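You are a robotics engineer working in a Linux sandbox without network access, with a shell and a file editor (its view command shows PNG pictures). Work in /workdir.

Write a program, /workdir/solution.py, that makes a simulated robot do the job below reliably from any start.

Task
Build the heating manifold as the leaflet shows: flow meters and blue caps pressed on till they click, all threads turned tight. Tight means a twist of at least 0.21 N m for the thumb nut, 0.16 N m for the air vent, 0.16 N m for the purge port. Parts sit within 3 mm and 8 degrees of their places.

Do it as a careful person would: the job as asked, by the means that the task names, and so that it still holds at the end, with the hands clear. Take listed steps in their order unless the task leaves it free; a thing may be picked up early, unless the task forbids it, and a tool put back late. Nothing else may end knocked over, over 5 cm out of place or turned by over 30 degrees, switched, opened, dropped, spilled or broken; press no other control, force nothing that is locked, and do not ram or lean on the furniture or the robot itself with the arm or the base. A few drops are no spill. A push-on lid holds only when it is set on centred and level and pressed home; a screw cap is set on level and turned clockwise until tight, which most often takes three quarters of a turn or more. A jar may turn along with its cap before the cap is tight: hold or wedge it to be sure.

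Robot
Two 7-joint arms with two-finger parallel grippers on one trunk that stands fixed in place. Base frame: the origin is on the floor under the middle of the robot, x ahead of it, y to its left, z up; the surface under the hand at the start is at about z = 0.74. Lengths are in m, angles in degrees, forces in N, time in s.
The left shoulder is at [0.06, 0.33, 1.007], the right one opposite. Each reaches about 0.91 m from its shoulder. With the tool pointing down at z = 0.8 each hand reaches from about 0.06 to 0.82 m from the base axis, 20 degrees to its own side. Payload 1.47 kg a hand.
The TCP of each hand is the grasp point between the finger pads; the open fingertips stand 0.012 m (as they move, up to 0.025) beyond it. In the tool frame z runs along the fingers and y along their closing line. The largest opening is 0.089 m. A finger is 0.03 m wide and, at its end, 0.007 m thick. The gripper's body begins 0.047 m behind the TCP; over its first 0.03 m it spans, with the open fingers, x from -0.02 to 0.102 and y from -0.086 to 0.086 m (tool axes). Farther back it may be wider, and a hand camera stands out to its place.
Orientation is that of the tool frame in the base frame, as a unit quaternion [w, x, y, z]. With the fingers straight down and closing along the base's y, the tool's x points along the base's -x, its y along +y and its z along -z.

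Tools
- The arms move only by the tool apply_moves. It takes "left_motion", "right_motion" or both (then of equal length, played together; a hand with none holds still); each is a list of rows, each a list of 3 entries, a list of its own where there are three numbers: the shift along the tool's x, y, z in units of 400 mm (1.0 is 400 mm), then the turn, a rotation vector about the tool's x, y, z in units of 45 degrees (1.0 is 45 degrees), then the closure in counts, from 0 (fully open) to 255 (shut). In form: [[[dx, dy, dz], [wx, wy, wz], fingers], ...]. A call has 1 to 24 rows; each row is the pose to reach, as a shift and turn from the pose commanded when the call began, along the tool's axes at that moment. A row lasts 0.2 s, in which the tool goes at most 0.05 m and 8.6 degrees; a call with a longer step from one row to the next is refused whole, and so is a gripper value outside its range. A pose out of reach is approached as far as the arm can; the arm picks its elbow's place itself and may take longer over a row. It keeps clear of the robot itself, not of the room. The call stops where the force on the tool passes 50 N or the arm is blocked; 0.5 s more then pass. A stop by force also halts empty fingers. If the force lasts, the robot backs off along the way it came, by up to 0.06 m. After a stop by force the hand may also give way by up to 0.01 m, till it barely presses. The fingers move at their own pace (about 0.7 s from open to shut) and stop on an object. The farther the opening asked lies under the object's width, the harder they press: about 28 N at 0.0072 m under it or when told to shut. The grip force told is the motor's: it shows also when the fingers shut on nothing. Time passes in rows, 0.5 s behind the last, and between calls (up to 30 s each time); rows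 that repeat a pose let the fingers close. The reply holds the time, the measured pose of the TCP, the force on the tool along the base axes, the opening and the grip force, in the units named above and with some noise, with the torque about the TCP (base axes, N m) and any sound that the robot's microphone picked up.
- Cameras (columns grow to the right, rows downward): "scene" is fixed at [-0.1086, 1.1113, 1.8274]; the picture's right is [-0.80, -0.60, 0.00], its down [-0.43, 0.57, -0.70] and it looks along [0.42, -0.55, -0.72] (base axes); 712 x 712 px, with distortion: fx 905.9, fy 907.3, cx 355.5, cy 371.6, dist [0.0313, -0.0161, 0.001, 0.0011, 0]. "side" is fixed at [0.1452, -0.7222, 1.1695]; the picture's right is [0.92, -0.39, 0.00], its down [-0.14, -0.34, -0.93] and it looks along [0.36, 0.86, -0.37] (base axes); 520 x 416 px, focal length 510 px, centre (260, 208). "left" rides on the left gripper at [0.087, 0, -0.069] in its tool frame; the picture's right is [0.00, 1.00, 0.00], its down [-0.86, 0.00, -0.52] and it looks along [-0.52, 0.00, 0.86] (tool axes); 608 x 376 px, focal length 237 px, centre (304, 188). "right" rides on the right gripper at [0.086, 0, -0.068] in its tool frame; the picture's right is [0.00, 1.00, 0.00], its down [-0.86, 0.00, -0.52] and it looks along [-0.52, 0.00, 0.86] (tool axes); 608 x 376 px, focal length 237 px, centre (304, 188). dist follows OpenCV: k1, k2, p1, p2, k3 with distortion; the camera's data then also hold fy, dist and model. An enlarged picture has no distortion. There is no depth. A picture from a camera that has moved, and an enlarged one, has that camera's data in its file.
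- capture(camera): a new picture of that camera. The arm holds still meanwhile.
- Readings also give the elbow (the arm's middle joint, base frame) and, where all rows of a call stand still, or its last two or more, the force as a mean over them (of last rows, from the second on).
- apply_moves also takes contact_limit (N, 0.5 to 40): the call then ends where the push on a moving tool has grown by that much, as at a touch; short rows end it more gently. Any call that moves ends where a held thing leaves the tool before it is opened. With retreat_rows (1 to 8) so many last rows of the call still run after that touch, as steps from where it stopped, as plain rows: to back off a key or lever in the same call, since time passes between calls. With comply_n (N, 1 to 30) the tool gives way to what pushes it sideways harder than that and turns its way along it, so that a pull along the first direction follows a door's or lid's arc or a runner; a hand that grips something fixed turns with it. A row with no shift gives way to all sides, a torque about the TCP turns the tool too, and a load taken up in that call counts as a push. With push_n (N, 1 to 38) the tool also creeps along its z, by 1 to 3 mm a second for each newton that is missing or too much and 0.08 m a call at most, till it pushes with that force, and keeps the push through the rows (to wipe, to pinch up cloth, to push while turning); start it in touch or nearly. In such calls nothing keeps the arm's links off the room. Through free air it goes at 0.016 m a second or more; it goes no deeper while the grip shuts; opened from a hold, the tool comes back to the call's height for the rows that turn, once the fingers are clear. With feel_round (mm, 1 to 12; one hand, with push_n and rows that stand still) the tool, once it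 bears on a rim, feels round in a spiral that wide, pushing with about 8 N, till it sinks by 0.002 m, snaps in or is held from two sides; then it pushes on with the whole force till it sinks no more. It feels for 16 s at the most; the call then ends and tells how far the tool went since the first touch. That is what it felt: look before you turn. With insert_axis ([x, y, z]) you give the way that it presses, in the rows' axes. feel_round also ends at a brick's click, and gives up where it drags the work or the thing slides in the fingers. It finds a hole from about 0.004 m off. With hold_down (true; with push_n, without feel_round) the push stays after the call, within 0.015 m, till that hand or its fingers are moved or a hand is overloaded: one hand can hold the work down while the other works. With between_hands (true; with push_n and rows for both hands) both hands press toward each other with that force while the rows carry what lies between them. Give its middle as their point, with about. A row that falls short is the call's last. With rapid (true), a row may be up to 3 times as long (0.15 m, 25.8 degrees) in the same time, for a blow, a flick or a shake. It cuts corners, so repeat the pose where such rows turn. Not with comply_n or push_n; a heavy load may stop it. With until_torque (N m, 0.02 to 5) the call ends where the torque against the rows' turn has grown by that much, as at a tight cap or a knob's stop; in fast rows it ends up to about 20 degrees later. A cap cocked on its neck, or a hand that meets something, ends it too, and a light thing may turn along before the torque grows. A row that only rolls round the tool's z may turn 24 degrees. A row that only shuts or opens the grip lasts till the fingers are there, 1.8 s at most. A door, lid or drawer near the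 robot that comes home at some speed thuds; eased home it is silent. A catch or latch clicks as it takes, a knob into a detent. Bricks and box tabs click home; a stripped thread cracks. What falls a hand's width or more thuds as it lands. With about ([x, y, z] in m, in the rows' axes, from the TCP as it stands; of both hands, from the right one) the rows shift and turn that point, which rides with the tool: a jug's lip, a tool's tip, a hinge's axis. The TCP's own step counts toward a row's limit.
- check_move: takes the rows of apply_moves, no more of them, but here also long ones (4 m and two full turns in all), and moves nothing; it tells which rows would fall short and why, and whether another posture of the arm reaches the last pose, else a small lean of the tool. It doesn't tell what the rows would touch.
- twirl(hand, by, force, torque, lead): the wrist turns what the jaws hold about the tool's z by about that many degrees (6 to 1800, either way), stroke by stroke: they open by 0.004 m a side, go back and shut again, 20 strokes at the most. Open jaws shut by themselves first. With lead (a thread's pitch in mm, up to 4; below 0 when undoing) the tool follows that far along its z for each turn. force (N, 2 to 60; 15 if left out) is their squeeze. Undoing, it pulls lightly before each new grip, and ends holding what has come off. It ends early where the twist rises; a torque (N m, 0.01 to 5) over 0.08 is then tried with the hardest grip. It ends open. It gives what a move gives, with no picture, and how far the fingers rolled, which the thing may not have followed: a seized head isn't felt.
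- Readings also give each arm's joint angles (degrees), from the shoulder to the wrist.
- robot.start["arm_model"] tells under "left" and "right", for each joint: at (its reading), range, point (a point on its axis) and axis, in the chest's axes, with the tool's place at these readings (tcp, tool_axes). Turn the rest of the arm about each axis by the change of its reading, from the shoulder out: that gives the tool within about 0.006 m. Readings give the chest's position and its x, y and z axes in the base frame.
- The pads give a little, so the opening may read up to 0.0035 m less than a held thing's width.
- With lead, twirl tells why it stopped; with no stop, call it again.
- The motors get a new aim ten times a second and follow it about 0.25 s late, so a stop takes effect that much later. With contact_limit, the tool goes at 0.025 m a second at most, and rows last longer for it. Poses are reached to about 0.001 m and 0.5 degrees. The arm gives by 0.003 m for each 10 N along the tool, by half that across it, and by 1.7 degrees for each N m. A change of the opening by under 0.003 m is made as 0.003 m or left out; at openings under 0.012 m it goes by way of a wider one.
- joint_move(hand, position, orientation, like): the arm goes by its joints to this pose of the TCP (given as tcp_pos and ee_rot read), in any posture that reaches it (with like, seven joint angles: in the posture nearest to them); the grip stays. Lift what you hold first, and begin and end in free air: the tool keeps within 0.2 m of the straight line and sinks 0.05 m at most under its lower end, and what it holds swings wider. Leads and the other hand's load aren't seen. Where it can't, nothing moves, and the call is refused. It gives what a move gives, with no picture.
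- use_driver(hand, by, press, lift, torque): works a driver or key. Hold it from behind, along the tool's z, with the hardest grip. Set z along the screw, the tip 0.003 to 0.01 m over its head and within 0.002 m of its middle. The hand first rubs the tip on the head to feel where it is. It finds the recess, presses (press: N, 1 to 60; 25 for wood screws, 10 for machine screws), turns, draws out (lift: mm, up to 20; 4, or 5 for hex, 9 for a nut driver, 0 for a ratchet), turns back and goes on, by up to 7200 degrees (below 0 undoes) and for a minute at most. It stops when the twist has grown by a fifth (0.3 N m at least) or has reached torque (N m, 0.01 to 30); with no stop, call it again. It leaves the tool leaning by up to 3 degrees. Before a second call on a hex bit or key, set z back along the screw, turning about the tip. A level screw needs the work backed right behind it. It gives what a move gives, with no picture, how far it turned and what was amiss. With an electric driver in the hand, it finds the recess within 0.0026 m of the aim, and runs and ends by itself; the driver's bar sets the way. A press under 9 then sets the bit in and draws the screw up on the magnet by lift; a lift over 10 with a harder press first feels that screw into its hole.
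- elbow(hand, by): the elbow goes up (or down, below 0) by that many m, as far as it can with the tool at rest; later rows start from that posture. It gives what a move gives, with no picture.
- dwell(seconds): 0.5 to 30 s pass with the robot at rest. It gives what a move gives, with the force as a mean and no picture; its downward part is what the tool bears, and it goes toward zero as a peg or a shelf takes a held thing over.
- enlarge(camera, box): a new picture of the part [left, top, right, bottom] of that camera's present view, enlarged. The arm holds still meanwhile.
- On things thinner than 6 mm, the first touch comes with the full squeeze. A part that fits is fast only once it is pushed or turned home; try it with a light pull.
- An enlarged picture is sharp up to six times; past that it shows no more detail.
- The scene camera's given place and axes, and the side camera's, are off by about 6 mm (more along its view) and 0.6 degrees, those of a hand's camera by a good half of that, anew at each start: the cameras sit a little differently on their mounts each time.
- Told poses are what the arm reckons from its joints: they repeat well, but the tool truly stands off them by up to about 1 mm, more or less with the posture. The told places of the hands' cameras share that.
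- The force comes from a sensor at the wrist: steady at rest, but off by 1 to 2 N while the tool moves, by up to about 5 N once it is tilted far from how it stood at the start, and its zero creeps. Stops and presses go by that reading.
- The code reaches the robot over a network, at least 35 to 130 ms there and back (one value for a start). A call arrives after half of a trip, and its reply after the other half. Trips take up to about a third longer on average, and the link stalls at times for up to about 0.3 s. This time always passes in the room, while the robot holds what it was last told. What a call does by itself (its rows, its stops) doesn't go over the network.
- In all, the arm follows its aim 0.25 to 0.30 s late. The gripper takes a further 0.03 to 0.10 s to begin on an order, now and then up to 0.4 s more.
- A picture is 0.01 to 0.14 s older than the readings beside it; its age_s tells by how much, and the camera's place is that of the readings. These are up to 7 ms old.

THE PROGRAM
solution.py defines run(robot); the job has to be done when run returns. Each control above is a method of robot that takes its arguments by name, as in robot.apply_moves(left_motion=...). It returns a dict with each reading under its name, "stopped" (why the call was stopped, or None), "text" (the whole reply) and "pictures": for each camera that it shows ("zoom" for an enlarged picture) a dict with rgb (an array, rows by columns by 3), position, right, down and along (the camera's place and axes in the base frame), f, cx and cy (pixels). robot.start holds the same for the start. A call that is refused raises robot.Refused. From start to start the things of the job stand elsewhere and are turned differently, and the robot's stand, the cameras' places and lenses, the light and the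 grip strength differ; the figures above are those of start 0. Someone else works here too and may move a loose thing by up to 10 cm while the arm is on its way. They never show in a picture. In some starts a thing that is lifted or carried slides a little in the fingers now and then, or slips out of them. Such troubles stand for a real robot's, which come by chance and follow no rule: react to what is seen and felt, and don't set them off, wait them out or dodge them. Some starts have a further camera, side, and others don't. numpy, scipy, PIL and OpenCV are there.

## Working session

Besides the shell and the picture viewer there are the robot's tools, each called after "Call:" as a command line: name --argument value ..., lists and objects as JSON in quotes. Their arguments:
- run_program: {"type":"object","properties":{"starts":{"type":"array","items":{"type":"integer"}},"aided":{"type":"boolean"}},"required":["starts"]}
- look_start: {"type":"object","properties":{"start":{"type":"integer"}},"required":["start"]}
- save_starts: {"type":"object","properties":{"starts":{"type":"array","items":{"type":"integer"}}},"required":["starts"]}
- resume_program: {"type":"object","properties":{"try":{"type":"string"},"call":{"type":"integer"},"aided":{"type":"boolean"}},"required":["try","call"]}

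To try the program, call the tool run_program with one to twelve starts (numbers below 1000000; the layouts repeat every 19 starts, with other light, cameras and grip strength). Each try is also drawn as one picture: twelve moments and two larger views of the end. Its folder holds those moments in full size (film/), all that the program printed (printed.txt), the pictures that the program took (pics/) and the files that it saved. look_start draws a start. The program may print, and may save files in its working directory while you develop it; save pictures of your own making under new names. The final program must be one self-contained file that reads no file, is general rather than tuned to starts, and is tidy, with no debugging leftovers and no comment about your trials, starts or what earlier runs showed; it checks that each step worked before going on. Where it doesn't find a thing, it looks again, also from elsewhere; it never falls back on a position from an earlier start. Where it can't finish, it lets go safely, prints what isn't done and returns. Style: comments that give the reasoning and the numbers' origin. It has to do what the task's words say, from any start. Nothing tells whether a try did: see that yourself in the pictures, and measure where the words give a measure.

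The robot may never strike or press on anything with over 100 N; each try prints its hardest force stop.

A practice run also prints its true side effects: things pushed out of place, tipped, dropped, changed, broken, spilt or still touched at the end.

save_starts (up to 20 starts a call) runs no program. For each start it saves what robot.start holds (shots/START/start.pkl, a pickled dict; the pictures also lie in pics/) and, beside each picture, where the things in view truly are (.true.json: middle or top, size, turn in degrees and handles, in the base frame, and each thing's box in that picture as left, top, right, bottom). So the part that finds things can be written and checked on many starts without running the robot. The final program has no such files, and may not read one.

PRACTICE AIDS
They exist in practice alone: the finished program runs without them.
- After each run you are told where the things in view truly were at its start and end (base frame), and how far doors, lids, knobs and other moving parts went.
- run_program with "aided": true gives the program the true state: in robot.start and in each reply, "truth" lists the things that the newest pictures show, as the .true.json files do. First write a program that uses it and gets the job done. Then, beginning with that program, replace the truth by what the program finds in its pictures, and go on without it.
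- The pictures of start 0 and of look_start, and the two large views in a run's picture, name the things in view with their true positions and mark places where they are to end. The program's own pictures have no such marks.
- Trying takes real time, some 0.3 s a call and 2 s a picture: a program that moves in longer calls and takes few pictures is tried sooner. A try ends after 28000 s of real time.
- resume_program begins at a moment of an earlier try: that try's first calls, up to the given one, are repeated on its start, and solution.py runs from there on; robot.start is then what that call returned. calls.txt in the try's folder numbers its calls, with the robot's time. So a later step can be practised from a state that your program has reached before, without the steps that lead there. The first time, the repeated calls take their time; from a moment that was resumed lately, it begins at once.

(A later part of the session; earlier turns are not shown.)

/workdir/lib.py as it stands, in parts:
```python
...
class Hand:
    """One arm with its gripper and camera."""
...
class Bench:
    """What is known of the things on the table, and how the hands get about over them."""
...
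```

```bash
cd /workdir && cat src/d_hand.py src/e_plan.py
```

```text
# --------------------------------------------------------------------- hands

FULL_OPENING = 88.9
SHOULDERS = {'left': (60, 330, 267), 'right': (60, -330, 267)}
PARKS = {'left': (280, 620, 300), 'right': (280, -420, 300)}        # where a hand waits while the other works


def skin(xs, ys, zs, spacing):
    """Points on a box's faces."""
    axes = [np.linspace(low, high, int(np.ceil((high - low) / spacing)) + 1) for low, high in (xs, ys, zs)]
    points = np.stack(np.meshgrid(*axes), -1).reshape(-1, 3)
    return points[((points == points.min(0)) | (points == points.max(0))).any(1)]


FINGER_SKIN = np.vstack([solid.corners for solid in FINGER.solids[:3]] + [
    skin((-11, 11), (0, 7), (-4, 0), 4), skin((-15.4, 15.4), (0, 7), (-40, -4), 4), skin((-7.4, 7.4), (7, 14), (-37, -12), 4),
    skin((-18, 18), (0, 24), (-52, -37), 6), skin((-18, 18), (0, 38), (-60, -52), 8), skin((-18, 18), (0, 48), (-85, -60), 10)])
# The gripper's body, a box on its back, the camera with its bracket, and the wrist: all 6 mm oversize.
PALM_SKIN = np.vstack([skin((-32, 32), (-58, 58), (-75, -41), 12), skin((-44, 44), (-58, 58), (-160, -75), 15),
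                       skin((-63, -44), (-30, 30), (-124, -72), 12), skin((80, 116), (-22, 22), (-104, -57), 9),
                       skin((44, 100), (-12, 12), (-150, -85), 12), skin((-55, 55), (-55, 55), (-320, -160), 28)])


@cache
def hand_skin(opening):
    """Points on the hand's surface, in the tool frame."""
    return np.vstack([carry(finger.pose, FINGER_SKIN) for finger in fingers(np.eye(4), opening)] + [PALM_SKIN])


class Hand:
    """One arm with its gripper and camera."""

    def __init__(self, robot, side):
        self.robot, self.side, self.reply = robot, side, robot.start
        self.sign = 1 if side == 'left' else -1
        self.shoulder, self.park = np.array(SHOULDERS[side]), tool_pose(PARKS[side], 180)
        self.asked = self.opening           # the opening that the rows ask for
        self.load, self.in_hand = None, None        # the thing held, and its pose in the tool frame
        self.heard = ''
        self.table_tint = None
        told = robot.start['pictures'][side]
        self.size, self.focal = np.array(np.shape(told['rgb'])[1::-1]), told['f']
        axes = Rotation.from_matrix(np.transpose([told['right'], told['down'], told['along']]))
        self.mount = inv(self.pose) @ pose(np.array(told['position']) * 1000 - TABLE, axes.as_matrix())

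    def read(self, name):
        return np.array(self.reply[f'{self.side}_{name}'])

    @property
    def pose(self):
        w, x, y, z = self.read('ee_rot')
        return pose(self.read('tcp_pos') * 1000 - TABLE, Rotation.from_quat([x, y, z, w]).as_matrix())

    @property
    def at(self):
        return self.pose[:3, 3]

    @property
    def opening(self):
        return float(self.read('opening')) * 1000

    def call(self, control, **arguments):
        self.reply = getattr(self.robot, control)(**arguments)
        self.heard += str(self.reply.get('heard') or '')
        if self.load:
            self.load.pose = self.pose @ self.in_hand
        return self.reply.get('stopped')

    def view(self):
        return View(self.robot.capture(camera=self.side)['pictures'][self.side], self)

    def zoom(self, centre, times):
        """A new picture of the part round a pixel, enlarged."""
        half = self.size / 2 / times
        centre = np.clip(centre, half, self.size - half)
        reply = self.robot.enlarge(camera=self.side, box=[int(edge) for edge in (*centre - half, *centre + half)])
        return View(reply['pictures']['zoom'], self)

    def close_up(self, points, most=3):
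        """A new picture that just takes in these points."""
        local = carry(inv(self.pose @ self.mount), points)
        pixels = np.clip(local[:, :2] / np.maximum(local[:, 2:], 1) * self.focal + self.size / 2, 0, self.size)
        times = np.clip((self.size / (np.ptp(pixels, axis=0) + 40)).min(), 1.05, most)
        return self.zoom((pixels.min(0) + pixels.max(0)) / 2, times)

    def posture(self, tools):
        """How the arm stands at these poses with its elbow up: the shoulder's distance from the
        wrist (649 at most) and the angles of the last three joints.

        From the arm's model: upper arm 298, forearm 351 at 12.7 degrees to its own roll axis,
        then 76 across to the last axis and 247 along it to the TCP.
        """
        def unit(vectors):
            return vectors / (norm(vectors, axis=-1, keepdims=True) + 1e-9)

        along = tools[..., :3, 2]
        flange = tools[..., :3, 3] - 247 * along - self.shoulder
        across = unit(flange * (1, 1, 0))
        for _ in range(4):
            wrist = flange - 76 * across
            stretch, outward = norm(wrist, axis=-1, keepdims=True), unit(wrist * (1, 1, 0))
            slope = (np.arcsin(wrist[..., 2:] / stretch) - np.radians(12.7)
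                     - np.arccos(np.clip((351 ** 2 + stretch ** 2 - 298 ** 2) / (702 * stretch), -1, 1)))
            forearm = outward * np.cos(slope) + UP * np.sin(slope)
            across = unit(forearm - along * np.vecdot(forearm, along)[..., None])
        roll = np.arccos(np.clip(np.vecdot(unit(np.cross(forearm, along)), np.cross(UP, outward)), -1, 1))
        bend = np.arccos(np.clip(np.vecdot(forearm, along), -1, 1))
        wind = np.arctan2(np.vecdot(across, tools[..., :3, 1]), np.vecdot(across, tools[..., :3, 0]))
        return stretch[..., 0], *np.degrees([roll, bend, wind])

    def strain(self, tools):
        """How awkward these poses are: about 1 is noticeable, infinite is out of reach."""
        stretch, roll, bend, wind = self.posture(tools)
        lean = np.degrees(np.arccos(np.clip(-tools[..., 2, 2], -1, 1)))
        cost = sum(np.maximum(excess, 0) ** 2 for excess in (
            (stretch - 590) / 30, (190 - stretch) / 40, (roll - 60) / 30, (22 - bend) / 8, abs(wind) / 110, lean / 50))
        sides = tools[..., 1, 3], tools[..., 1, 3] - 247 * tools[..., 1, 2]      # of the TCP and the wrist
        apart = np.min([self.sign * (y - PARKS['right' if self.sign > 0 else 'left'][1]) for y in sides], 0)
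        return np.where((stretch < 644) & (abs(wind) < 155) & (lean < 62) & (apart > 250), cost, np.inf)

    def path(self, start, goal, bow=0):
        """Poses from start to goal in steps that a row may take (40 of 50 mm, 8 of 8.6 degrees).

        The hand turns the way round on which its last joint does not run out.
        In its middle the way is bent away from the shoulder by bow.
        """
        (lean0, yaw0), (lean1, yaw1) = lean_and_yaw(start), lean_and_yaw(goal)
        way, by = goal[:3, 3] - start[:3, 3], wrap(yaw1 - yaw0)
        about = wrap(heading(goal[:3, 3] - self.shoulder) - heading(start[:3, 3] - self.shoulder))
        if abs(by) > 10 or abs(about) > 10:
            wound = self.posture(start)[3]
            joint = self.sign * self.read('joint angles')[6]
            by += 360 * round((self.posture(goal)[3] - joint - wrap(wound - joint) + about - by) / 360)
        outward = (start[:3, 3] + way / 2 - self.shoulder) * (1, 1, 0)
        count = int(max((norm(way) + np.pi * abs(bow)) / 40, np.hypot(by, norm(lean1 - lean0)) / 7.8)) + 1
        return [shift(*(start[:3, 3] + way * part + outward / norm(outward) * bow * np.sin(np.pi * part)))
                @ turn(*(lean0 + (lean1 - lean0) * part)) @ tool_pose((0, 0, 0), yaw0 + by * part)
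                for part in np.arange(1, count + 1) / count]

    def rows(self, start, poses):
        closure = 255 * (1 - self.asked / FULL_OPENING)
        steps = [inv(start) @ goal for goal in poses]
        return {f'{self.side}_motion': [[(step[:3, 3] / 400).tolist(), (rotation_vector(step) / 45).tolist(),
                                         float(np.clip(closure, 0, 255))] for step in steps]}

    def follow(self, poses, **options):
        """Runs through the poses and settles; returns why it stopped early, if it did.

        Rows count from the commanded pose, but are worked out from the measured one,
        so that each call also takes out the error that the last one left.
        """
        start, poses = self.pose, list(poses) + [poses[-1]]
        while poses:
            now, poses = poses[:20], poses[20:]
            stopped = self.call('apply_moves', **self.rows(start, now), **options)
            if stopped:
                return stopped
            start = now[-1]
        return None

    def move(self, goal, **options):
        return self.follow(self.path(self.pose, goal), **options)

    def grip(self, opening):
        self.asked = float(np.clip(opening, 0, FULL_OPENING))
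        self.follow([self.pose])

    def force(self):
        """The force on the tool at rest."""
        if f'{self.side}_mean force' not in self.reply:
            self.call('dwell', seconds=0.5)
        return self.read('mean force')

    def nudge(self, step, rolls=(), about=(0, 0, 0)):
        """Moves the commanded pose by a small step, rolls to and fro about an upright axis, and rests."""
        poses = [shift(*step + about) @ turn(z=roll) @ shift(*-np.array(about)) @ self.pose for roll in (*rolls, 0, 0, 0)]
        return self.call('apply_moves', **self.rows(self.pose, poses))

    def raise_elbow(self):
        """Brings the elbow back over the line from shoulder to hand; it drifts off as the arm works."""
        outward = np.cross(UP, self.at - self.shoulder)
        if abs((self.read('elbow') * 1000 - TABLE - self.shoulder) @ outward) > 110 * norm(outward):
            self.call('elbow', hand=self.side, by=0.2)


# ------------------------------------------------------------------ planning

class Ground:
    """The heights of everything on the table, in cells of 2 mm, widened by several margins."""

    MARGINS = ((14, 0), (8, 0.4), (4, 1.5), (2, 5))     # each with the cost of having no more room than that
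    CORNER, SHAPE = np.array([-200, -1000]), (750, 1150)

    def __init__(self, things):
        heights = np.zeros(self.SHAPE, np.float32)
        for thing in things + [Thing(MOUNT, shift(x, y)) for x, y, _ in SHOULDERS.values()]:
            points = thing.from_above(1.9)[0]
            np.maximum.at(heights, self.cells(points), points[:, 2])
        self.heights = {margin: cv2.dilate(heights, cv2.getStructuringElement(cv2.MORPH_ELLIPSE, (margin + 1,) * 2))
                        for margin, _ in self.MARGINS}

    def cells(self, points):
        return tuple(((points[:, :2] - self.CORNER) / 2).astype(int).clip(0, np.subtract(self.SHAPE, 1)).T)

    def over(self, points, margin=14):
        """How far the points could sink before one is beside or on something."""
        return (points[:, 2] - self.heights[margin][self.cells(points)]).min()

    def squeeze(self, tool, opening):
        """The cost of coming straight down to a pose; infinite if the hand would touch something."""
        points = carry(tool, hand_skin(round(opening)))
        if self.over(points, 2) < 0.5:
            return np.inf
        return next(cost for margin, cost in self.MARGINS if self.over(points, margin) >= 0.5)


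class Hold(NamedTuple):
    """Where a kind is held."""
    width: float
    tips: float             # upright: the fingertips' height in the thing's frame
    station: float          # lying, or long: the place along it


# Bars are held at their balance point, between two outlets.  Stemmed parts that lie are held so
# far from the stem that the fingers stay clear of the block in which they are then stood.
HOLDS = {SUPPLY: Hold(32.4, 3, 5), RETURN: Hold(32.4, 3, 5), STRAP: Hold(20, 1.5, 0), NUT: Hold(29.4, 4.5, 9),
         RING: Hold(25.4, 1.5, 6), CAP: Hold(30, 8, 16), INSERT: Hold(18.8, 13.5, 20), METER: Hold(15, 21.5, 41),
         VENT: Hold(30, 30, 40), PURGE: Hold(26, 34, 38)}
STEMS = {METER: 12, INSERT: 12, VENT: 10, PURGE: 10}        # their lengths


def pinch(point, orientation, width, lowest):
    """The tool pose with the pads' lowest part over a point, and the fingers down to this height."""
    tilt = np.arcsin(orientation[2, 0])
    tool = orientation @ shift(11 * np.sin(2 * tilt), 0, 5 - fingertip(width))
    depth = carry(tool, hand_skin(round(width))[:len(FINGER_SKIN)])[:, 2].min()
    return shift(point[0], point[1], lowest - depth) @ tool


def grasps(thing):
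    """The ways to hold a thing as it rests: for each style, the width, a cost and tool poses.

    The poses of one style hold the thing alike, but for a turn about its axis.
    """
    kind, hold, foot = thing.kind, HOLDS[thing.kind], thing.corners[:, 2].min()
    styles = {}
    if abs(thing.axis[2]) > 0.7:
        point = carry(thing.pose, (0, hold.station, hold.tips) if kind.long else (0, 0, hold.tips))
        lowest = point[2] if thing.axis[2] > 0 else foot + 1.5
        for tilt in (0, 15, 25, 35, 45, -15, -30, -45):
            tool = pinch((0, 0), tool_pose((0, 0, 0), 0, tilt), hold.width, lowest)
            if kind.long:
                for flip in (90, 270):
                    yaw = heading(thing.pose[:3, 1]) + flip + 90
                    styles[tilt, flip] = hold.width, 0, [shift(*point[:2]) @ turn(z=yaw) @ tool]
            else:
                styles[tilt, 'up' if thing.axis[2] > 0 else 'down'] = hold.width, 0, shift(*point[:2]) @ SPINS @ tool
        return styles
    length = kind.high[2]
    for flip, tilt in product((0, 180), (0, 20, 35, 45, 55, -20, -35, -45, -55)):
        yaw = heading(thing.axis) + flip
        for along, cost in ((0, 0), (-12, 1), (12, 1)) if kind in STEMS else ((0, 0),):
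            point = carry(thing.pose, (0, 0, hold.station + along))
            tool = pinch(point, tool_pose((0, 0, 0), yaw, tilt), hold.width, max(foot + 1.2, point[2] - 12))
            styles[tilt, flip, along] = hold.width, cost + max(abs(tilt) - 45, 0) / 10 + 2 * (tilt < 0), [tool]
        if abs(tilt) < 50:      # end to end, for where there is no room beside it
            tool = pinch(thing.middle, tool_pose((0, 0, 0), yaw + 90, tilt), length, foot + 1.2)
            styles[tilt, flip, 'ends'] = length, 2, [tool]
    return styles


SPINS = np.array([turn(z=angle) for angle in range(0, 360, 15)])


def spins(kind):
    """The turns about its axis that leave a thing as good as it was."""
    return SPINS[:1] if kind in (SUPPLY, RETURN) else SPINS[::12] if kind.long else SPINS


class Reach(NamedTuple):
    cost: float
    tool: np.ndarray
    opening: float


class Move(NamedTuple):
    """One hand takes a thing and puts it at a stop: a pose, on a host or (None) on the table."""
    cost: float
    hand: Hand
    take: Reach
    give: Reach
    width: float
    host: Thing
    stop: np.ndarray


class Planner:
    """Finds the cheapest few moves that bring one thing somewhere.

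    On the way a part can be stood in a wooden block, which gets a lying one upright, or be put
    down on the table, which turns it, brings it nearer or hands it to the other arm.
    """

    EACH_MOVE = 4       # worth about as much as a pose at the very end of the reach

    def __init__(self, thing, hands, things, spots):
        self.thing, self.kind, self.hands = thing, thing.kind, hands
        others = [other for other in things if other is not thing]
        self.ground, self.takes, self.gives, self.routes = Ground(others), {}, {}, {}
        self.holes, self.spots = [], spots
        for block, y in product([other for other in others if other.kind is BLOCK and self.kind in STEMS], BLOCK_HOLES):
            seat = block.pose @ shift(0, y, BLOCK_TOP - STEMS[self.kind])
            if self.ground.over(seat[None, :3, 3] + UP * 20) > 0 and norm(seat[:2, 3] - thing.middle[:2]) > 10:
                self.holes.append((block, seat))

    def reach(self, hand, tools, width):
        """The best of these poses for a hand that opens a little wider than width, or None."""
        tools, best = np.array(tools), Reach(np.inf, None, 0)
        strains = hand.strain(tools)
        for index in np.argsort(strains):
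            for spare, cost in ((14, 0), (7, 1)):
                if strains[index] + cost < best.cost:
                    cost += strains[index] + self.ground.squeeze(tools[index], width + spare)
                    best = min(best, Reach(cost, tools[index], width + spare), key=lambda reach: reach.cost)
        return best if np.isfinite(best.cost) else None

    def move(self, at, host, stop, straight=False):
        """The cheapest move from a pose to a stop, or None; straight is with the fingers along its axis."""
        if at.tobytes() not in self.takes:
            self.takes[at.tobytes()] = [
                (hand, style, width, cost, take) for style, (width, cost, tools) in grasps(Thing(self.kind, at)).items()
                for hand in self.hands if (take := self.reach(hand, tools, width))]
        moves = []
        for hand, style, width, cost, take in self.takes[at.tobytes()]:
            grip = inv(at) @ take.tool
            if straight and grip[2, 2] > -0.98:
                continue
            key = hand, style, stop.tobytes()
            if key not in self.gives:
                turns = spins(self.kind) if host or abs(stop[2, 2]) > 0.7 else self.rolls(at, stop)
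                self.gives[key] = self.reach(hand, stop @ turns @ grip, width)
            if give := self.gives[key]:
                moves.append(Move(cost + take.cost + give.cost + self.EACH_MOVE, hand, take, give, width, host, stop))
        return min(moves, key=lambda move: move.cost, default=None)

    @staticmethod
    def rolls(at, stop):
        """A lying part is put down on the side that it lay on; one that stood may land on any."""
        return SPINS[::6] if abs(at[2, 2]) > 0.7 else [turn(z=heading(stop[2, :2]) - heading(at[2, :2]))]

    def stops(self, rest):
        """Free places on the table for the thing to rest in this way."""
        yaws = range(0, 360, 45) if rest == 'lying' or self.kind.long else [0]
        points = Thing(self.kind, self.kind.rests[rest]).from_above(4)[0] * (1.3, 1.3, 0)
        places = [shift(*spot) @ turn(z=yaw) for spot in self.spots for yaw in yaws]
        free = [place for place in places if self.ground.over(carry(place, points)) >= 0]
        return [(None, place @ self.kind.rests[rest]) for place in free[:120]]

    @cached_property
    def upright_stops(self):
        return self.holes + (self.stops('upright') if self.kind not in (METER, VENT, PURGE) else [])

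    @cached_property
    def lying_stops(self):
        return self.stops('lying') if 'lying' in self.kind.rests else []

    def route(self, at, host, seat, count):
        """The cheapest way to a seat in exactly count moves: its cost and its first move."""
        if (at.tobytes(), count) not in self.routes:
            options = [(np.inf, None)]
            if count == 1:
                options += [(move.cost, move) for move in [self.move(at, host, seat, straight=True)] if move]
            for stop in self.upright_stops if count == 2 else self.lying_stops if count == 3 else []:
                if move := self.move(at, *stop):
                    detour = (norm(stop[1][:2, 3] - at[:2, 3]) + norm(stop[1][:2, 3] - seat[:2, 3])) / 500
                    wobbly = 2 * (self.kind is INSERT and not stop[0])      # it stands on a thin stem
                    options.append((move.cost + detour + wobbly + self.route(stop[1], host, seat, count - 1)[0], move))
            self.routes[at.tobytes(), count] = min(options, key=lambda option: option[0])
        return self.routes[at.tobytes(), count]

    def toward(self, host, seat):
        """The cost and the first move of the best way to a seat; the move is None if there is no way."""
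        best = np.inf, None
        for count in (1, 2, 3):
            if best[0] > count * (self.EACH_MOVE + 2):
                best = min(best, self.route(self.thing.pose, host, seat, count), key=lambda option: option[0])
        return best

    def aside(self):
        """A move that just gets the thing away from where it is, or None."""
        for stops in (self.upright_stops, self.lying_stops):
            moves = [move for stop in stops if norm(stop[1][:2, 3] - self.thing.middle[:2]) > 80
                     and (move := self.move(self.thing.pose, *stop))]
            if moves:
                return min(moves, key=lambda move: move.cost)
        return None
```

```bash
cd /workdir && cat src/f_bench.py src/g_work.py; cat dev/trace.py off.py sv.py lg.sh
```

```text
# ------------------------------------------------------- knowing the table

# Where each hand looks from, so that the pictures overlap and cover all that the arms can reach.
LOOKOUTS = {'left': ((330, 250), (500, 250), (500, 560), (330, 560)),
            'right': ((330, -280), (500, -280), (500, -20), (330, -20))}


def lookout(x, y):
    """A pose from which the camera sees about 500 by 350 mm round a spot, steeply from above."""
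    return tool_pose((x, y, 300), 180, np.interp(x, (330, 500), (20, 31)))


class Bench:
    """What is known of the things on the table, and how the hands get about over them."""

    def __init__(self, robot):
        self.hands = [Hand(robot, side) for side in ('left', 'right')]
        self.things, self.area, self.spots = [], None, []

    def all(self, kind):
        return [thing for thing in self.things if thing.kind is kind]

    def group(self, host):
        """A thing with all that has been put in or on it."""
        return [host] + [rider for thing in self.things if thing.host is host for rider in self.group(thing)]

    def apart_from(self, things):
        return [thing for thing in self.things if thing not in things]

    def survey(self):
        """Looks over the whole table with both hands and finds the things on it."""
        first, views = [View(hand.robot.start['pictures'][hand.side], hand) for hand in self.hands], []
        for hand in self.hands:
            own, close = [], []
            for spot, opening in zip(LOOKOUTS[hand.side], (60, 30, 45, 10)):
                self.travel(hand, lookout(*spot))
                own.append(hand.zoom((304, 141), 4 / 3))        # leaves out the gripper's body
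                hand.grip(opening)
                close.append(hand.zoom((304, 242 + opening / 3), 304 / (80 + 0.8 * opening)))
                hand.grip(FULL_OPENING)
            calibrate(hand, close)
            hand.table_tint = table_tint([view.image for view in own])
            views += own
        self.area = find_table(views)
        find([PLATE, LEAFLET, SUPPLY, RETURN, BLOCK], views + first, self.things, self.area)
        find(KINDS, views, self.things, self.area)
        # The table's edges are not known well, but between the parts there surely is table.
        walls = ConvexHull([thing.middle[:2] for thing in self.things if thing.kind is not LEAFLET]).equations
        spots = plan(self.area, 50).reshape(-1, 2)
        self.spots = sorted(spots[(spots @ walls[:, :2].T + walls[:, 2]).max(1) < 0], key=lambda spot: norm(spot - (420, 150)))

    def travel(self, hand, goal):
        """Goes up, across and down to the goal, or to as low over it as is well clear of everything."""
        for other in self.hands:
            if other is not hand and norm(other.at - other.park[:3, 3]) > 30:
                self.cross(other, other.park)
        self.cross(hand, goal)

    def cross(self, hand, goal):
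        ground, start = Ground(self.apart_from([hand.load])), hand.pose
        body = np.vstack([hand_skin(round(hand.opening)), hand_skin(round(max(hand.asked, hand.opening)))])
        if hand.load:
            body = np.vstack([body, carry(hand.in_hand, hand.load.kind.corners)])

        def floor(tool):
            """The least height of the TCP: 25 mm over what is known, and 60 for what is not."""
            points = carry(tool, body)
            return tool[2, 3] - min(ground.over(points) - 25, points[:, 2].min() - 60)

        def at_height(tool, height):
            return shift(z=height - tool[2, 3]) @ tool

        routes = []
        for bow in (0, -70, 70, -140, 140):
            poses = [start] + hand.path(start, goal, bow)
            between = [pose((a[:3, 3] + b[:3, 3]) / 2, a[:3, :3]) for a, b in zip(poses, poses[1:])]
            height = max(min(start[2, 3], goal[2, 3]), *map(floor, poses + between))
            poses = [at_height(tool, height) for tool in poses]
            routes.append((np.minimum(hand.strain(np.array(poses)), 20).max() + height / 50 + abs(bow) / 200, poses))
        poses = min(routes, key=lambda route: route[0])[1]
        goal = at_height(goal, max(goal[2, 3], floor(goal)))
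        # The arm follows a row late, so it rests at the corners in order not to cut them.
        stopped = hand.follow(hand.path(start, poses[0]) + poses + poses[-1:] + hand.path(poses[-1], goal))
        hand.raise_elbow()
        if stopped:
            raise Trouble(f'the {hand.side} hand was stopped on its way: {stopped}')

    def refit(self, host, views, play=1):
        """Fits a thing with its riders anew; the told height of the hand is only good to 1 mm."""
        group = self.group(host)
        return fit(group, views, self.apart_from(group), (play, play, 0.5, 0.05, 0.05, play / 2),
                   [scale for scale in (4, 2, 1, 0.5) if scale <= 2 * play])


# ---------------------------------------------------------------- handling

# How far over its seat a part first meets its host, and how far over it the part rests unforced.
ENTRIES = {SUPPLY: (17, 0), RETURN: (17, 0), STRAP: (26, 0), NUT: (16, 7.5), METER: (12, 1), RING: (38, 0),
           INSERT: (12, 10.5), CAP: (26, 15), PURGE: (10, 7), VENT: (10, 7)}
# Where to try next if it lands beside its hole: the camera is least sure along the tool's x.
SEARCH = ((0, 0), (-1.5, 0), (1.5, 0), (-3, 0), (3, 0), (0, 1.5), (0, -1.5))


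def lined_up(tool, in_hand, stop, kind):
    """The tool pose nearest to this one that has the held thing at a stop."""
    held = tool @ in_hand
    if kind.long:
        goal = min((stop @ spin for spin in spins(kind)), key=lambda goal: norm(rotation_vector(goal @ inv(held))))
    else:
        goal = pose(stop[:3, 3], (turn(*swing(held[:3, 2], stop[:3, 2])) @ held)[:3, :3])
    return goal @ inv(in_hand)


class Errand:
    """One planned move of one thing, carried out."""

    def __init__(self, bench, thing, move):
        self.bench, self.thing, self.kind, self.move = bench, thing, thing.kind, move
        self.hand, self.host = move.hand, move.host
        self.seat = inv(self.host.pose) @ move.stop if self.host else move.stop
        self.entry, self.rest = ((0, 0) if not self.host else (STEMS[self.kind], 0) if self.host.kind is BLOCK
                                 else ENTRIES[self.kind])
        self.free_force = None

    def note(self, tag, *more):
        self.bench.note(tag, self.thing, *more)

    @property
    def stop(self):
        return self.host.pose @ self.seat if self.host else self.seat

    @property
    def height(self):
        """Of the thing over its stop."""
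        return self.thing.pose[2, 3] - self.stop[2, 3]

    def aim(self, height, offset=(0, 0)):
        sideways = self.move.give.tool[:3, 1]
        return (shift(*(offset[0] * np.cross(UP, sideways) + offset[1] * sideways + height * UP))
                @ lined_up(self.move.give.tool, self.hand.in_hand, self.stop, self.kind))

    def take(self):
        hand, thing, take, planned = self.hand, self.thing, self.move.take, self.thing.pose
        hand.asked = FULL_OPENING
        self.bench.travel(hand, shift(z=80) @ take.tool)
        views = [hand.view(), hand.close_up(thing.corners)]
        support = settle(thing, views[1:], self.bench.things, 3)
        colour, shown = agreement(thing, views, self.bench.things)
        self.note('look', views, support, colour, shown, thing.middle - carry(planned, thing.kind.middle))
        if support * colour < 0.2:
            raise Trouble(f'the {self.kind.name} is not where it was')
        tool = thing.pose @ inv(planned) @ take.tool
        if not self.kind.long and abs(thing.axis[2]) > 0.7:
            tool = shift(*(thing.pose - planned)[:3, 3]) @ take.tool
        hand.asked = take.opening
        hand.move(shift(z=35) @ tool)
        hand.move(tool, contact_limit=8)
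        error = inv(hand.pose) @ tool
        if norm(error[:3, 3]) > 3:
            raise Trouble(f'the fingers met something on their way down to the {self.kind.name}')
        hand.grip(0)
        if not -4 < hand.opening - self.move.width < 5:
            raise Trouble(f'the fingers shut to {hand.opening:.0f} mm on the {self.kind.name}')
        hand.load, hand.in_hand = thing, shift(error[0, 3], 0, error[2, 3]) @ inv(tool) @ thing.pose
        thing.host, thing.perched = None, False
        hand.follow([shift(z=lift) @ hand.pose for lift in (5, 15, 30)])

    def line_up(self):
        """One picture shows the thing in the fingers and its place just under it."""
        hand, thing = self.hand, self.thing
        hand.move(self.aim(self.entry + 6))
        before, was = hand.in_hand, self.stop
        view = hand.close_up(np.vstack([thing.corners, carry(self.stop, self.kind.corners)]), 2.2)
        held = fit([thing], [view], self.bench.apart_from([thing]), (0.7, 0.3, 0.5, 0.3, 0.5, 0.3), (2, 1, 0.5), hand.pose)
        change = inv(hand.pose) @ thing.pose @ inv(before)
        support = self.bench.refit(self.host, [view]) if self.host else 1
        self.note('line', [view], held, support, change[:3, 3], rotation_vector(change), (inv(hand.pose) @ (self.stop - was))[:3, 3])
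        thing.pose = hand.pose @ hand.in_hand

    def bear_down(self, done, most, step, twist=0, patience=2):
        """Steps straight down till done(), with a push of about most at the hardest; returns whether done.

        Side forces, from a chamfer or from the arm's own give, are taken back by 0.3 mm for each N.
        A twist under load lets the part slide, since friction then acts round it and not along it.
        """
        lowest, stuck, log = np.inf, 0, []
        while not done():
            push = self.hand.force() - self.free_force
            log.append('%.1f/%.1f' % (self.height, push[2]))
            sideways = np.clip(0.3 * push * (1, 1, 0), -1, 1)
            if push[2] < most - step:
                stopped = self.hand.nudge(sideways - step * UP)
            else:
                stuck, lowest = (0, self.height) if self.height < lowest - 0.4 else (stuck + 1, lowest)
                stopped = stuck >= patience or self.hand.nudge(
                    sideways, twist * np.array([0.5, 1, 1, 0.5, 0, -0.5, -1, -1, -0.5]), self.thing.middle)
            if stopped or self.height < -4:
                break
        self.note('bear', [], *log, '|', self.height, self.hand.pose[:3, :3].T @ (self.thing.pose - self.stop)[:3, 3], self.hand.pose[:3, :3].T @ (self.hand.force() - self.free_force), self.hand.heard)
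        return done()

    def lower(self):
        """Lowers the thing till it rests in its place."""
        hand = self.hand
        inside = max(self.entry - 5, self.rest + 0.5)
        for offset in SEARCH:
            hand.move(self.aim(self.entry + 1, offset))
            self.free_force = hand.force()
            self.bear_down(lambda: self.height < inside, 4, 1.5, 0 if self.kind.long else 8)
            if self.height < inside + 1.2:
                if self.height > self.rest + 0.5:
                    hand.move(shift(z=self.rest - 1 - self.height) @ hand.pose, contact_limit=5)
                self.note('down', [], self.height, hand.force() - self.free_force, hand.opening)
                if self.height < self.rest + 2.5:
                    return
            hand.move(shift(z=self.entry + 4 - self.height) @ hand.pose)
        raise Trouble(f'the {self.kind.name} does not go in')

    def click(self):
        self.hand.heard = ''
        self.bear_down(lambda: bool(self.hand.heard), 40, 2.5, patience=1)

    def wring(self):
        self.bear_down(lambda: self.height < -1, 10, 2.5, 16)

    def screw(self):
        hand, start, seated = self.hand, self.hand.at[2], self.hand.at[2] - self.height
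        torque, lead = (0.32, 1.25) if self.kind is NUT else (0.25, 1.0)
        hand.load, rolled = None, 0
        for _ in range(5):
            stopped = hand.call('twirl', hand=hand.side, by=900, force=15, torque=torque, lead=lead)
            hand.asked, rolled = hand.opening, rolled + hand.reply['fingers rolled']
            self.note('twirl', [], hand.at[2] - seated, rolled, stopped)
            if stopped:
                break
            hand.move(shift(z=max(start - lead * rolled / 360, seated) - hand.at[2]) @ hand.pose)

    def let_go(self):
        hand, thing = self.hand, self.thing
        hand.load = None
        thing.pose = lined_up(hand.pose, hand.in_hand, self.stop, self.kind) @ hand.in_hand
        thing.host = self.host
        hand.grip(max(self.move.give.opening, hand.opening + 4))
        hand.move(shift(z=50) @ hand.pose)
        hand.grip(FULL_OPENING)

    def inspect(self):
        """Looks at the thing that has just been put down; returns how much higher it is than it should be."""
        thing, others = self.thing, self.bench.apart_from([self.thing])
        view = self.hand.close_up(thing.corners, 2.2)
        host_support = self.bench.refit(self.host, [view]) if self.host else 1
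        play, tries = 1.5 if self.kind.long or not self.host else 0.4, []
        for height in (0, 2, 4, 6, 9):
            guess = Thing(self.kind, shift(z=height) @ thing.pose)
            support = fit([guess], [view], others, (play, play, 0.6, 0.2, 0.2, 1 if self.kind.long else 20), (1, 0.5))
            tries.append((support * agreement(guess, [view], others)[0], guess.pose - thing.pose, support))
        self.note('inspect', [view], host_support, *['%.1f:%.2f/%.2f' % (b[2, 3], a, c) for a, b, c in tries], tries[0][1][:2, 3])
        if play > 1:
            thing.pose = shift(z=-tries[0][1][2, 3]) @ (thing.pose + tries[0][1])

    def run(self, finish=None):
        self.take()
        self.bench.travel(self.hand, self.aim(self.entry + 6))
        self.line_up()
        self.lower()
        if finish:
            finish(self)
        self.let_go()
        self.inspect()


class Fitter(Bench):
    def build(self, step):
        host = self.all(step.host)[0]
        for _ in range(6):
            loose = [thing for thing in self.all(step.kind) if not thing.host or thing.host.kind is BLOCK]
            plans = [(*Planner(thing, self.hands, self.things, self.spots).toward(host, host.pose @ step.seat), thing)
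                     for thing in loose]
            cost, move, thing = min(plans, key=lambda plan: plan[0])
            if move is None:
                raise Trouble(f'no way to get at a {step.kind.name}')
            self.note('plan', thing, [], move.hand.side, thing.middle, cost, move.host and move.host.kind.name, move.stop[:2, 3],
                      [round(np.degrees(np.arcsin(reach.tool[2, 0]))) for reach in (move.take, move.give)])
            Errand(self, thing, move).run(step.finish if move.host is host else None)
            if move.host is host:
                return
        raise Trouble('too many moves')


# ------------------------------------------------------------------- the job

class Step(NamedTuple):
    kind: Kind
    host: Kind
    seat: np.ndarray        # in the host's frame
    finish: object = None


STUDS = (STUD_OUT, -STUD_OUT)
STEPS = [Step(SUPPLY, PLATE, shift(-BAR_SIDEWAYS, 0, BAR_HEIGHT)), Step(RETURN, PLATE, shift(BAR_SIDEWAYS, 0, BAR_HEIGHT)),
         *(Step(STRAP, PLATE, shift(0, y, 48) @ turn(z=90)) for y in STUDS),
         *(Step(NUT, PLATE, shift(0, y, 58), Errand.screw) for y in STUDS),
         *(Step(METER, SUPPLY, shift(0, y, 18), Errand.click) for y in PORTS[:3]),
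         *(Step(RING, SUPPLY, shift(0, y, 38)) for y in PORTS[:3]),
         *(Step(INSERT, RETURN, shift(0, y, 18), Errand.wring) for y in PORTS[:3]),
         *(Step(CAP, RETURN, shift(0, y, 20), Errand.click) for y in PORTS[:3]),
         Step(PURGE, RETURN, shift(0, PORTS[3], 20), Errand.screw), Step(VENT, SUPPLY, shift(0, PORTS[3], 20), Errand.screw)]


def run(robot):
    fitter = Fitter(robot)
    fitter.survey()
    for step in STEPS:
        fitter.build(step)


# ---- development trace
import pickle, traceback, time as _time
np.set_printoptions(precision=1, suppress=True, linewidth=220)
_N=[0,0]; _OUT=open('out.txt','a',buffering=1)
def _fmt(a): return '%.2f'%a if isinstance(a,(float,np.floating)) else '('+' '.join(map(_fmt,a))+')' if isinstance(a,tuple) else str(a)
def say(*a): _OUT.write('%d '%_N[0]+' '.join(map(_fmt,a))+'\n')
def _state(b): return dict(things=[(t.kind.name,t.pose,t.perched,b.things.index(t.host) if t.host in b.things else None) for t in b.things],area=b.area,spots=b.spots,hands=[(h.mount,h.table_tint,h.asked) for h in b.hands])
def _note(self,tag,thing,views,*a):
    names=[]
    for v in views:
        _N[1]+=1; names.append('n%03d'%_N[1])
        pickle.dump(dict(jpg=v.raw,f=v.focal,cx=v.centre[0]+.5,cy=v.centre[1]+.5,tool=v.tool,opening=v.opening,side=v.hand.side,tag=tag,index=self.things.index(thing) if thing in self.things else None,**_state(self)),open(names[-1]+'.pkl','wb'))
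    say(tag,thing.kind.name.split()[-1] if thing else '',*names,*a)
Bench.note=_note
_vi=View.__init__
def _view_init(self,picture,hand): _vi(self,picture,hand); self.raw=cv2.imencode('.png',np.asarray(picture['rgb']))[1]
View.__init__=_view_init
class _Robot:
    def __init__(s,r): s.r=r; s.start=r.start; s.Refused=r.Refused
    def __getattr__(s,name):
        def call(**k):
            _N[0]+=1; r=getattr(s.r,name)(**k)
            if r.get('stopped') and not k.get('contact_limit') and name!='twirl': say('  stopped',name,r['stopped'][:150])
            if r.get('heard'): say('  heard',r['heard'])
            return r
        return call
_cross=Bench.cross
def _cross2(self,hand,goal):
    _cross(self,hand,goal); e=norm((hand.at-goal[:3,3])[:2]); a=norm(rotation_vector(hand.pose@inv(goal)))
    if e>3 or a>2: say('  SHORT',hand.side,goal[:3,3],e,a,hand.read('joint angles'))
Bench.cross=_cross2
_run=run
def run(robot):
    try: _run(_Robot(robot))
    except Exception: say(traceback.format_exc()[-700:])
    say('end, cpu',_time.process_time())
# offline helpers
import pickle,glob,json,os,time,sys
os.system('python3 build.py lib')
from lib import *
from mont import mont
np.set_printoptions(precision=2,suppress=True,linewidth=200)
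class FH:
    def __init__(s,side,mount): s.side=side; s.mount=mount; s.table_tint=None
def survey(k,cal=True):
    L=pickle.load(open(glob.glob('runs/01[89]_start%d'%k)[0]+'/log.pkl','rb')); H={}; V=[]
    for l in L:
        h=H.setdefault(l['side'],FH(l['side'],l['mount'])); h.pose=l['tool']; h.opening=l['opening']; v=View(l,h); v.tag=l['tag']; v.rgb=l['rgb']; V.append(v)
    if cal:
        C=pickle.load(open('cal.pkl','rb'))
        for s in H: H[s].mount=C[k,s]
    return H,V
NAME={k.name:k for k in KINDS}
def true_thing(t):
    k=NAME[t['name']]; c=np.array(t['centre'])*1000-TABLE; y=t['yaw']
    if k is PLATE: return Thing(k,shift(c[0],c[1],0)@turn(z=y+90))
    if k in(SUPPLY,RETURN): return Thing(k,shift(*c)@turn(z=y)@shift(10,7.5 if k is SUPPLY else -7.5,-6)@turn(z=90))
    if t['tilt']>45: return Thing(k,shift(c[0],c[1],0)@turn(z=y)@k.rests['lying'])
    return Thing(k,shift(*c)@turn(z=y)@shift(*-k.middle))
def truth(k):
    T={}
    for f in glob.glob('shots/%d/pics/*.true.json'%(k%19)):
        for t in json.load(open(f))['things']: T[(t['name'],tuple(t['centre']))]=t
    return [true_thing(t) for t in T.values()]
def overlay(v,things,others=None,s=1,col=(0,255,0),im=None):
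    if im is None: im=cv2.resize(np.ascontiguousarray(v.rgb[:,:,::-1]),None,fx=s,fy=s,interpolation=cv2.INTER_CUBIC)
    for u in (v.project(np.reshape(v.outline(things,v.fingers if others is None else others)[0],(-1,3)))[0]+.5)*s-.5: cv2.circle(im,(int(u[0]*16),int(u[1]*16)),8,col,-1,cv2.LINE_AA,4)
    return im
def settint(H,V):
    for h in H.values():
        h.table_tint=table_tint([v.image for v in V if v.hand is h and v.tag=='survey'])
def note(run,n):
    d=pickle.load(open('runs/%s/n%03d.pkl'%(run,n),'rb')); d['rgb']=cv2.imdecode(d['jpg'],1)
    m,tt,_=d['hands'][d['side']=='right']; h=FH(d['side'],m); h.table_tint=tt; h.pose=d['tool']; h.opening=d['opening']
    v=View(d,h); v.rgb=d['rgb']; K=[Thing(NAME[t[0]],t[1]) for t in d['things']]
    for t,(_,_,p,i) in zip(K,d['things']): t.perched=p; t.host=None if i is None else K[i]
    return v,K,(None if d['index'] is None else K[d['index']]),d
# sv.py run n n n [run n n]  -> v/a.png  (negative n: no overlay)
from off import *
ims=[]
for a in sys.argv[1:]:
    if '_' in a: run=a; continue
    v,K,t,d=note(run,abs(int(a))); im=overlay(v,K if int(a)>0 else [])
    cv2.putText(im,'%s %s %s'%(run,a,d['tag']),(4,14),0,.45,(255,0,255),1); ims.append(im)
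c=2 if len(ims)<7 else 3
ims+=[ims[0]*0]*(-len(ims)%c)
cv2.imwrite('v/a.png',np.vstack([np.hstack(ims[i:i+c]) for i in range(0,len(ims),c)]))
#!/bin/bash
# lg.sh run pattern
grep -v -E "^ +(~|File|try|fitter|self|raise|Errand|_run|_N|return)" runs/$1/out.txt | grep -E "${2:-.}" | cut -c1-${3:-190}
```

```bash
cd /workdir && ls runs | tail; ./lg.sh 024_start4 | tail -22; ./lg.sh 024_start6 | head -12; ./lg.sh 024_start0 | tail -8; ls runs/024_start4 | grep -v '^n[0-9]'
```

```text
022_start0
022_start1
022_start2
022_start4
022_start5
022_start6
023_start0
024_start0
024_start4
024_start6
677 bear port 10.8/0.0 9.4/-0.1 7.9/0.2 6.5/-0.0 5.0/-0.1 | 3.93 [ 3.4 -0.3 -2. ] [-0.1 -0.   0.2] snap
679 down port 0.03 [-0.5  0.2  3.1] 30.80
683 inspect port n096 0.85 0.5:0.29/0.83 2.1:0.30/0.85 3.7:0.30/0.85 5.2:0.30/0.84 7.5:0.29/0.81 [ 0.7 -0.3]
683 plan port left [ 514.6 -139.9   32.6] 4.00 return bar [557.2 116.4] [0, 0]
686 look port n097 n098 0.85 0.59 2.00 [ 1.2 -0.5  0. ]
693 line port n099 0.86 0.79 [ 0.2  0.  -0.3] [-0.  0. -0.] [ 0.  -0.2 -0.2]
698 bear port 11.1/0.0 9.7/-0.1 8.1/0.1 | 5.88 [-0.1  0.1 -5.9] [-0.3 -0.5  0.2] snap
698 down port 5.88 [ 0.   0.5 -0.2] 26.90
699 twirl port 3.78 900.00 None
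701 twirl port 1.68 1389.00 the twist at the wrist rose to the torque asked for
705 inspect port n100 0.82 0.6:0.72/0.85 1.6:0.73/0.86 2.6:0.72/0.86 3.6:0.70/0.85 10.5:0.27/0.55 [-0.1 -0.2]
705 plan vent left [622.3 310.9  14.9] 19.83 None [402.6  82.6] [0, 0]
709 look vent n101 n102 0.70 0.58 2.00 [-0.5 -0.4 -0. ]
716 line vent n103 0.74 1 [-1.  -0.   0.5] [ 0.  -0.1 -0. ] [0. 0. 0.]
719 bear vent 1.6/0.0 | 0.38 [ 0.5 -0.4 -0.4] [-0.2  0.2 -0.6] snap
719 down vent 0.38 [-0.2 -0.   0.6] 62.70
723 inspect vent n104 1 0.1:0.05/0.20 2.1:0.06/0.25 4.0:0.06/0.25 6.0:0.05/0.24 8.9:0.05/0.24 [-0.6  2.1]
723 plan vent left [379.9  61.6  14.9] 12.60 wooden block [ 394.6 -139.9] [45, -45]
726 look vent n105 n106 0.26 0.23 2.00 [ 0.9  0.  -0. ]
726 Traceback (most recent call last):
<run_path>.Trouble: the air vent is not where it was
726 end, cpu 105.57
46 plan bar left [453.  429.9  24. ] 4.50 back plate [402.5 201.7] [0, 0]
51 look bar n001 n002 0.45 0.52 1.13 [ 3.8  3.2 -0. ]
58 line bar n003 0.58 0.72 [-0.5  0.1 -0.2] [ 0.  -0.2  0.2] [ 0.1 -1.1 -0.8]
65 bear bar 18.3/0.0 16.4/0.0 14.9/0.1 13.2/0.2 12.0/0.9 | 10.28 [ -0.7   1.2 -10.3] [-0.2  1.3 -0.2] 
67 down bar 0.39 [-0.5  0.4  0.3] 32.50
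71 inspect bar n004 0.52 -0.1:0.16/0.47 1.9:0.16/0.45 3.7:0.16/0.45 5.7:0.14/0.43 8.9:0.15/0.46 [-0.5  0.4]
71 plan bar left [473.2 -39.4  24. ] 4.67 back plate [487.7 194.2] [0, 0]
74 look bar n005 n006 0.74 0.73 1.16 [ 0.9 -1.1  0. ]
81 line bar n007 0.82 0.56 [-0.1 -0.1 -0.3] [ 0.1 -0.3 -0.1] [-0.  -0.8  0.9]
88 bear bar 18.3/0.0 16.5/-0.2 15.3/0.1 14.8/1.8 13.2/2.0 | 10.66 [  1.    1.3 -10.7] [ 0.2 -0.2 -0.4] 
90 down bar 0.36 [ 0.2 -0.5 -0.2] 32.00
94 inspect bar n008 0.63 0.4:0.41/0.74 1.5:0.39/0.74 2.8:0.37/0.68 5.6:0.30/0.56 8.3:0.26/0.51 [-0.1 -0.4]
517 down insert 10.62 [-0.2  0.1  0.5] 18.60
529 bear insert 10.6/0.5 10.6/4.6 10.5/9.6 7.1/1.9 7.0/7.1 6.3/11.4 4.0/5.1 4.0/9.6 1.4/5.5 1.4/9.8 -0.1/7.3 -0.1/12.0 | -2.18 [-0.3  0.3  2.2] [-0.8 -0.1 -9.6] snap
533 inspect insert n076 0.79 0.1:0.68/0.84 1.0:0.68/0.84 2.0:0.67/0.83 5.2:0.44/0.62 6.8:0.38/0.53 [-0.3  0.1]
533 plan cap right [ 423.2 -184.2   15.5] 9.63 None [430.  10.] [0, 0]
537 look cap n077 n078 0.82 0.83 2.00 [-0.4  0.  -0. ]
540 Traceback (most recent call last):
<run_path>.Trouble: the fingers shut to 0 mm on the valve cap
540 end, cpu 81.62
calls.txt
film
film.png
out.txt
pics
printed.txt
solution.py
```

```bash
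cd /workdir && python3 sv.py 024_start4 103 104 105 106 024_start6 1 2
```

```text
(no output)
```

View /workdir/v/a.png

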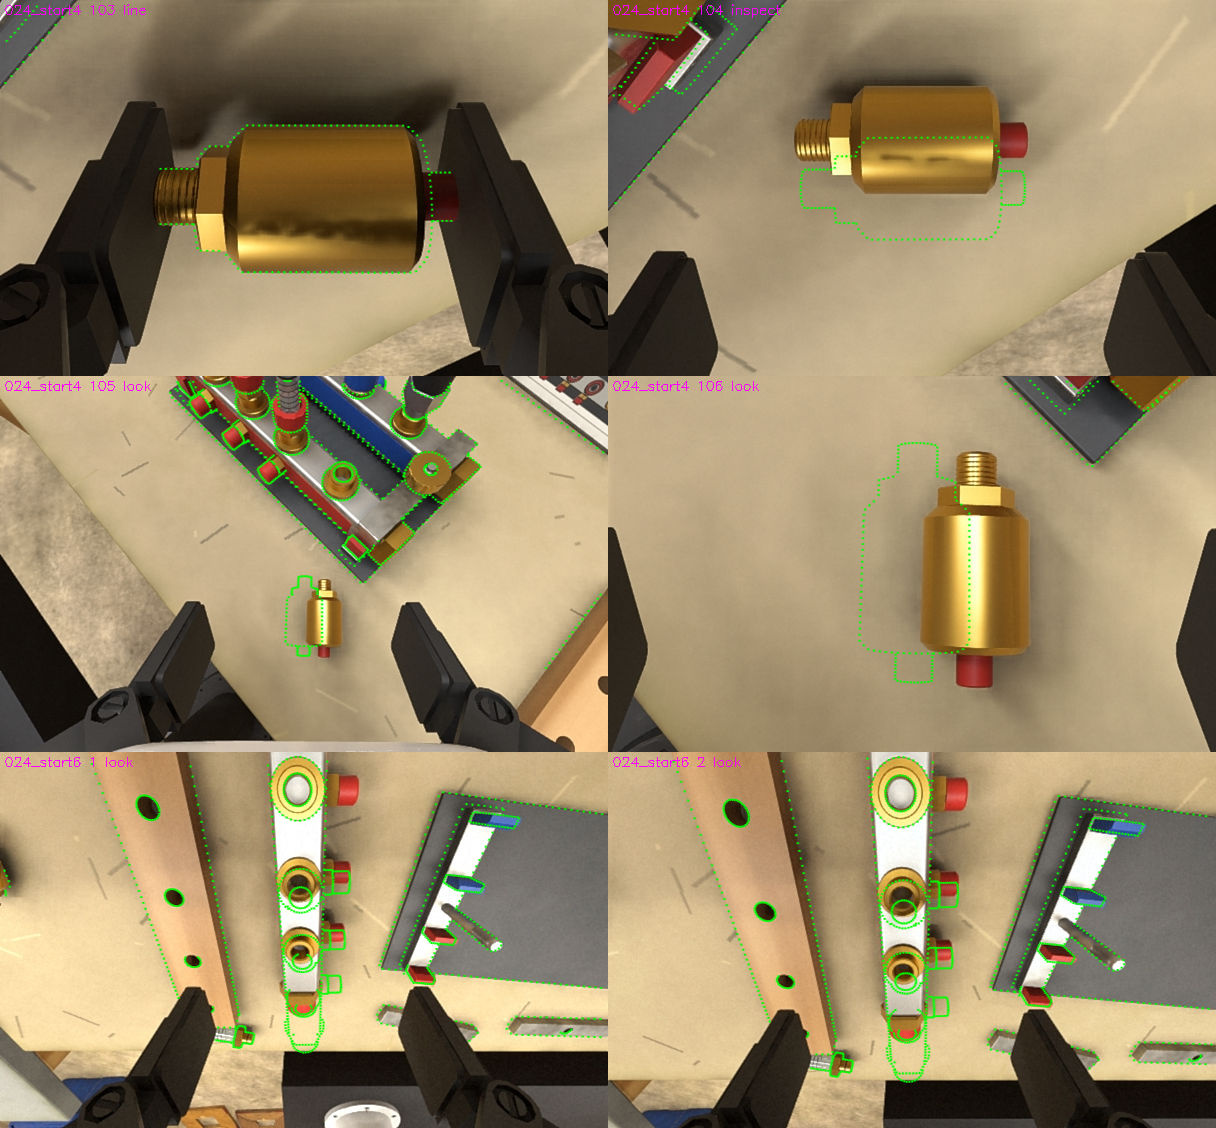

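```bash
cd /workdir
cat ed.py build.py; cat t17.py | head -40; cat t23.py | head -40; ls dev
```

```text
def sub(f,a,b):
    f='src/'+f if not f.startswith(('src/','dev/','./')) else f
    s=open(f).read(); assert s.count(a)==1,(f,s.count(a),a); open(f,'w').write(s.replace(a,b))
def cut(f,a,b,new):
    "replace from a up to (not including) b"
    f='src/'+f if not f.startswith(('src/','dev/','./')) else f
    s=open(f).read(); assert s.count(a)==1,(f,s.count(a),a); i=s.index(a); j=len(s) if b is None else s.index(b,i+1); open(f,'w').write(s[:i]+new+s[j:])
import sys,glob
s=''.join(open(f).read() for f in sorted(glob.glob('src/*.py')))
open('lib.py','w').write(s)
for f in sys.argv[1:]:
    if f!='lib': s+=open('dev/%s.py'%f).read()
if 'lib' not in sys.argv: open('solution.py','w').write(s)
from off import *
from multiprocessing import Pool
cv2.setNumThreads(1)
def one(k):
    H,V=survey(k); settint(H,V); S=[v for v in V if v.tag=='survey']; T=truth(k); t0=time.time(); REJ.clear()
    O=find_table(S); K=[]
    find([PLATE,LEAFLET,SUPPLY,RETURN,BLOCK],S+V[:2],K,O); find(KINDS,S,K,O)
    miss=[kd.name for kd in KINDS if sum(t.kind is kd for t in K)<kd.count]
    err=max(min([norm(o.middle-t.middle) for t in K if o.kind is t.kind]+[99]) for o in T)
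    L=[t for t in K+REJ if t.kind is LEAFLET]; w=min([t for t in K if t.kind is not LEAFLET],key=lambda t:t.dbg[0]); r=max([t for t in REJ],key=lambda t:t.dbg[0],default=w)
    print(k,len(K),O.ravel(),miss,'err %.1f'%err,'worst',w.kind.name,np.array(w.dbg),'rej',r.kind.name,r.middle.round(),np.array(r.dbg),'leaf',L and (L[0].middle.round(),np.array(L[0].dbg)),'%.0fs'%(time.time()-t0),flush=True)
    return [(t.kind.name,t.pose) for t in K],O
if __name__=='__main__':
    R=Pool(2).map(one,range(19),1); pickle.dump(R,open('found.pkl','wb'))
from off import *
from multiprocessing import Pool
cv2.setNumThreads(1)
R=pickle.load(open('found.pkl','rb'))
class PH(Hand):
    def __init__(s,side): s.side=side; s.sign=1 if side=='left' else -1; s.shoulder=np.array([60,330*s.sign,267.])
def one(k):
    K=[Thing(NAME[n],p) for n,p in R[k][0]]; H=[PH('left'),PH('right')]; P=[t for t in K if t.kind is PLATE][0]; out=[]; t0=time.time()
    hull=ConvexHull([t.middle[:2] for t in K if t.kind is not LEAFLET]).equations
    spots=grid(np.arange(200,800,50),np.arange(-500,900,50)); spots=spots[(spots@hull[:,:2].T+hull[:,2]).max(1)<0]
    spots=sorted(spots,key=lambda s:norm(s-(420,150)))
    done=[]
    S=shift(-42.3,0,32); B=shift(42.3,0,32)
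    steps=[(SUPPLY,S),(RETURN,B)]+[(STRAP,shift(0,y,48)@turn(z=90)) for y in(122.7,-122.7)]+[(NUT,shift(0,y,58)) for y in(122.7,-122.7)]
    for kd,bar,z in((METER,S,18),(RING,S,38),(INSERT,B,18),(CAP,B,30)): steps+=[(kd,bar@shift(0,y,z)) for y in PORTS[:3]]
    steps+=[(PURGE,B@shift(0,-78,20)),(VENT,S@shift(0,-78,20))]
    n=0
    for kd,seat in steps:
        t=min([t for t in K if t.kind is kd and t not in done],key=lambda t:norm(t.middle[:2]-(300,330))); seat=P.pose@seat; s=''
        for it in range(5):
            c,m=Planner(t,H,K,spots).toward(P,seat)
            if m is None: s+=' NONE'; break
            n+=1; tl=lambda T:round(np.degrees(np.arcsin(T[2,0])))
            s+=' %s%s(%d/%d w%d %.1f+%.1f)'%(m.hand.side[0],'P' if m.host is P else 'B' if m.host else 'T',tl(m.take.tool),tl(m.give.tool),m.width,m.take.cost,m.give.cost)
            t.pose=m.stop
            if m.host is P: break
            if m.take.cost>3 or m.give.cost>3: s+='!'
        if it>(kd in(METER,VENT,PURGE)) or m is None or '!' in s or m.take.cost>3 or m.give.cost>3: out.append(kd.name.split()[-1]+s)
        t.pose=seat; done.append(t)
    print(k,n,'%.0fs'%(time.time()-t0),' | '.join(out),flush=True)
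if __name__=='__main__': Pool(2).map(one,list(map(int,sys.argv[1:])) or range(19),1)
bias.py
collect.py
quant.py
trace.py
```

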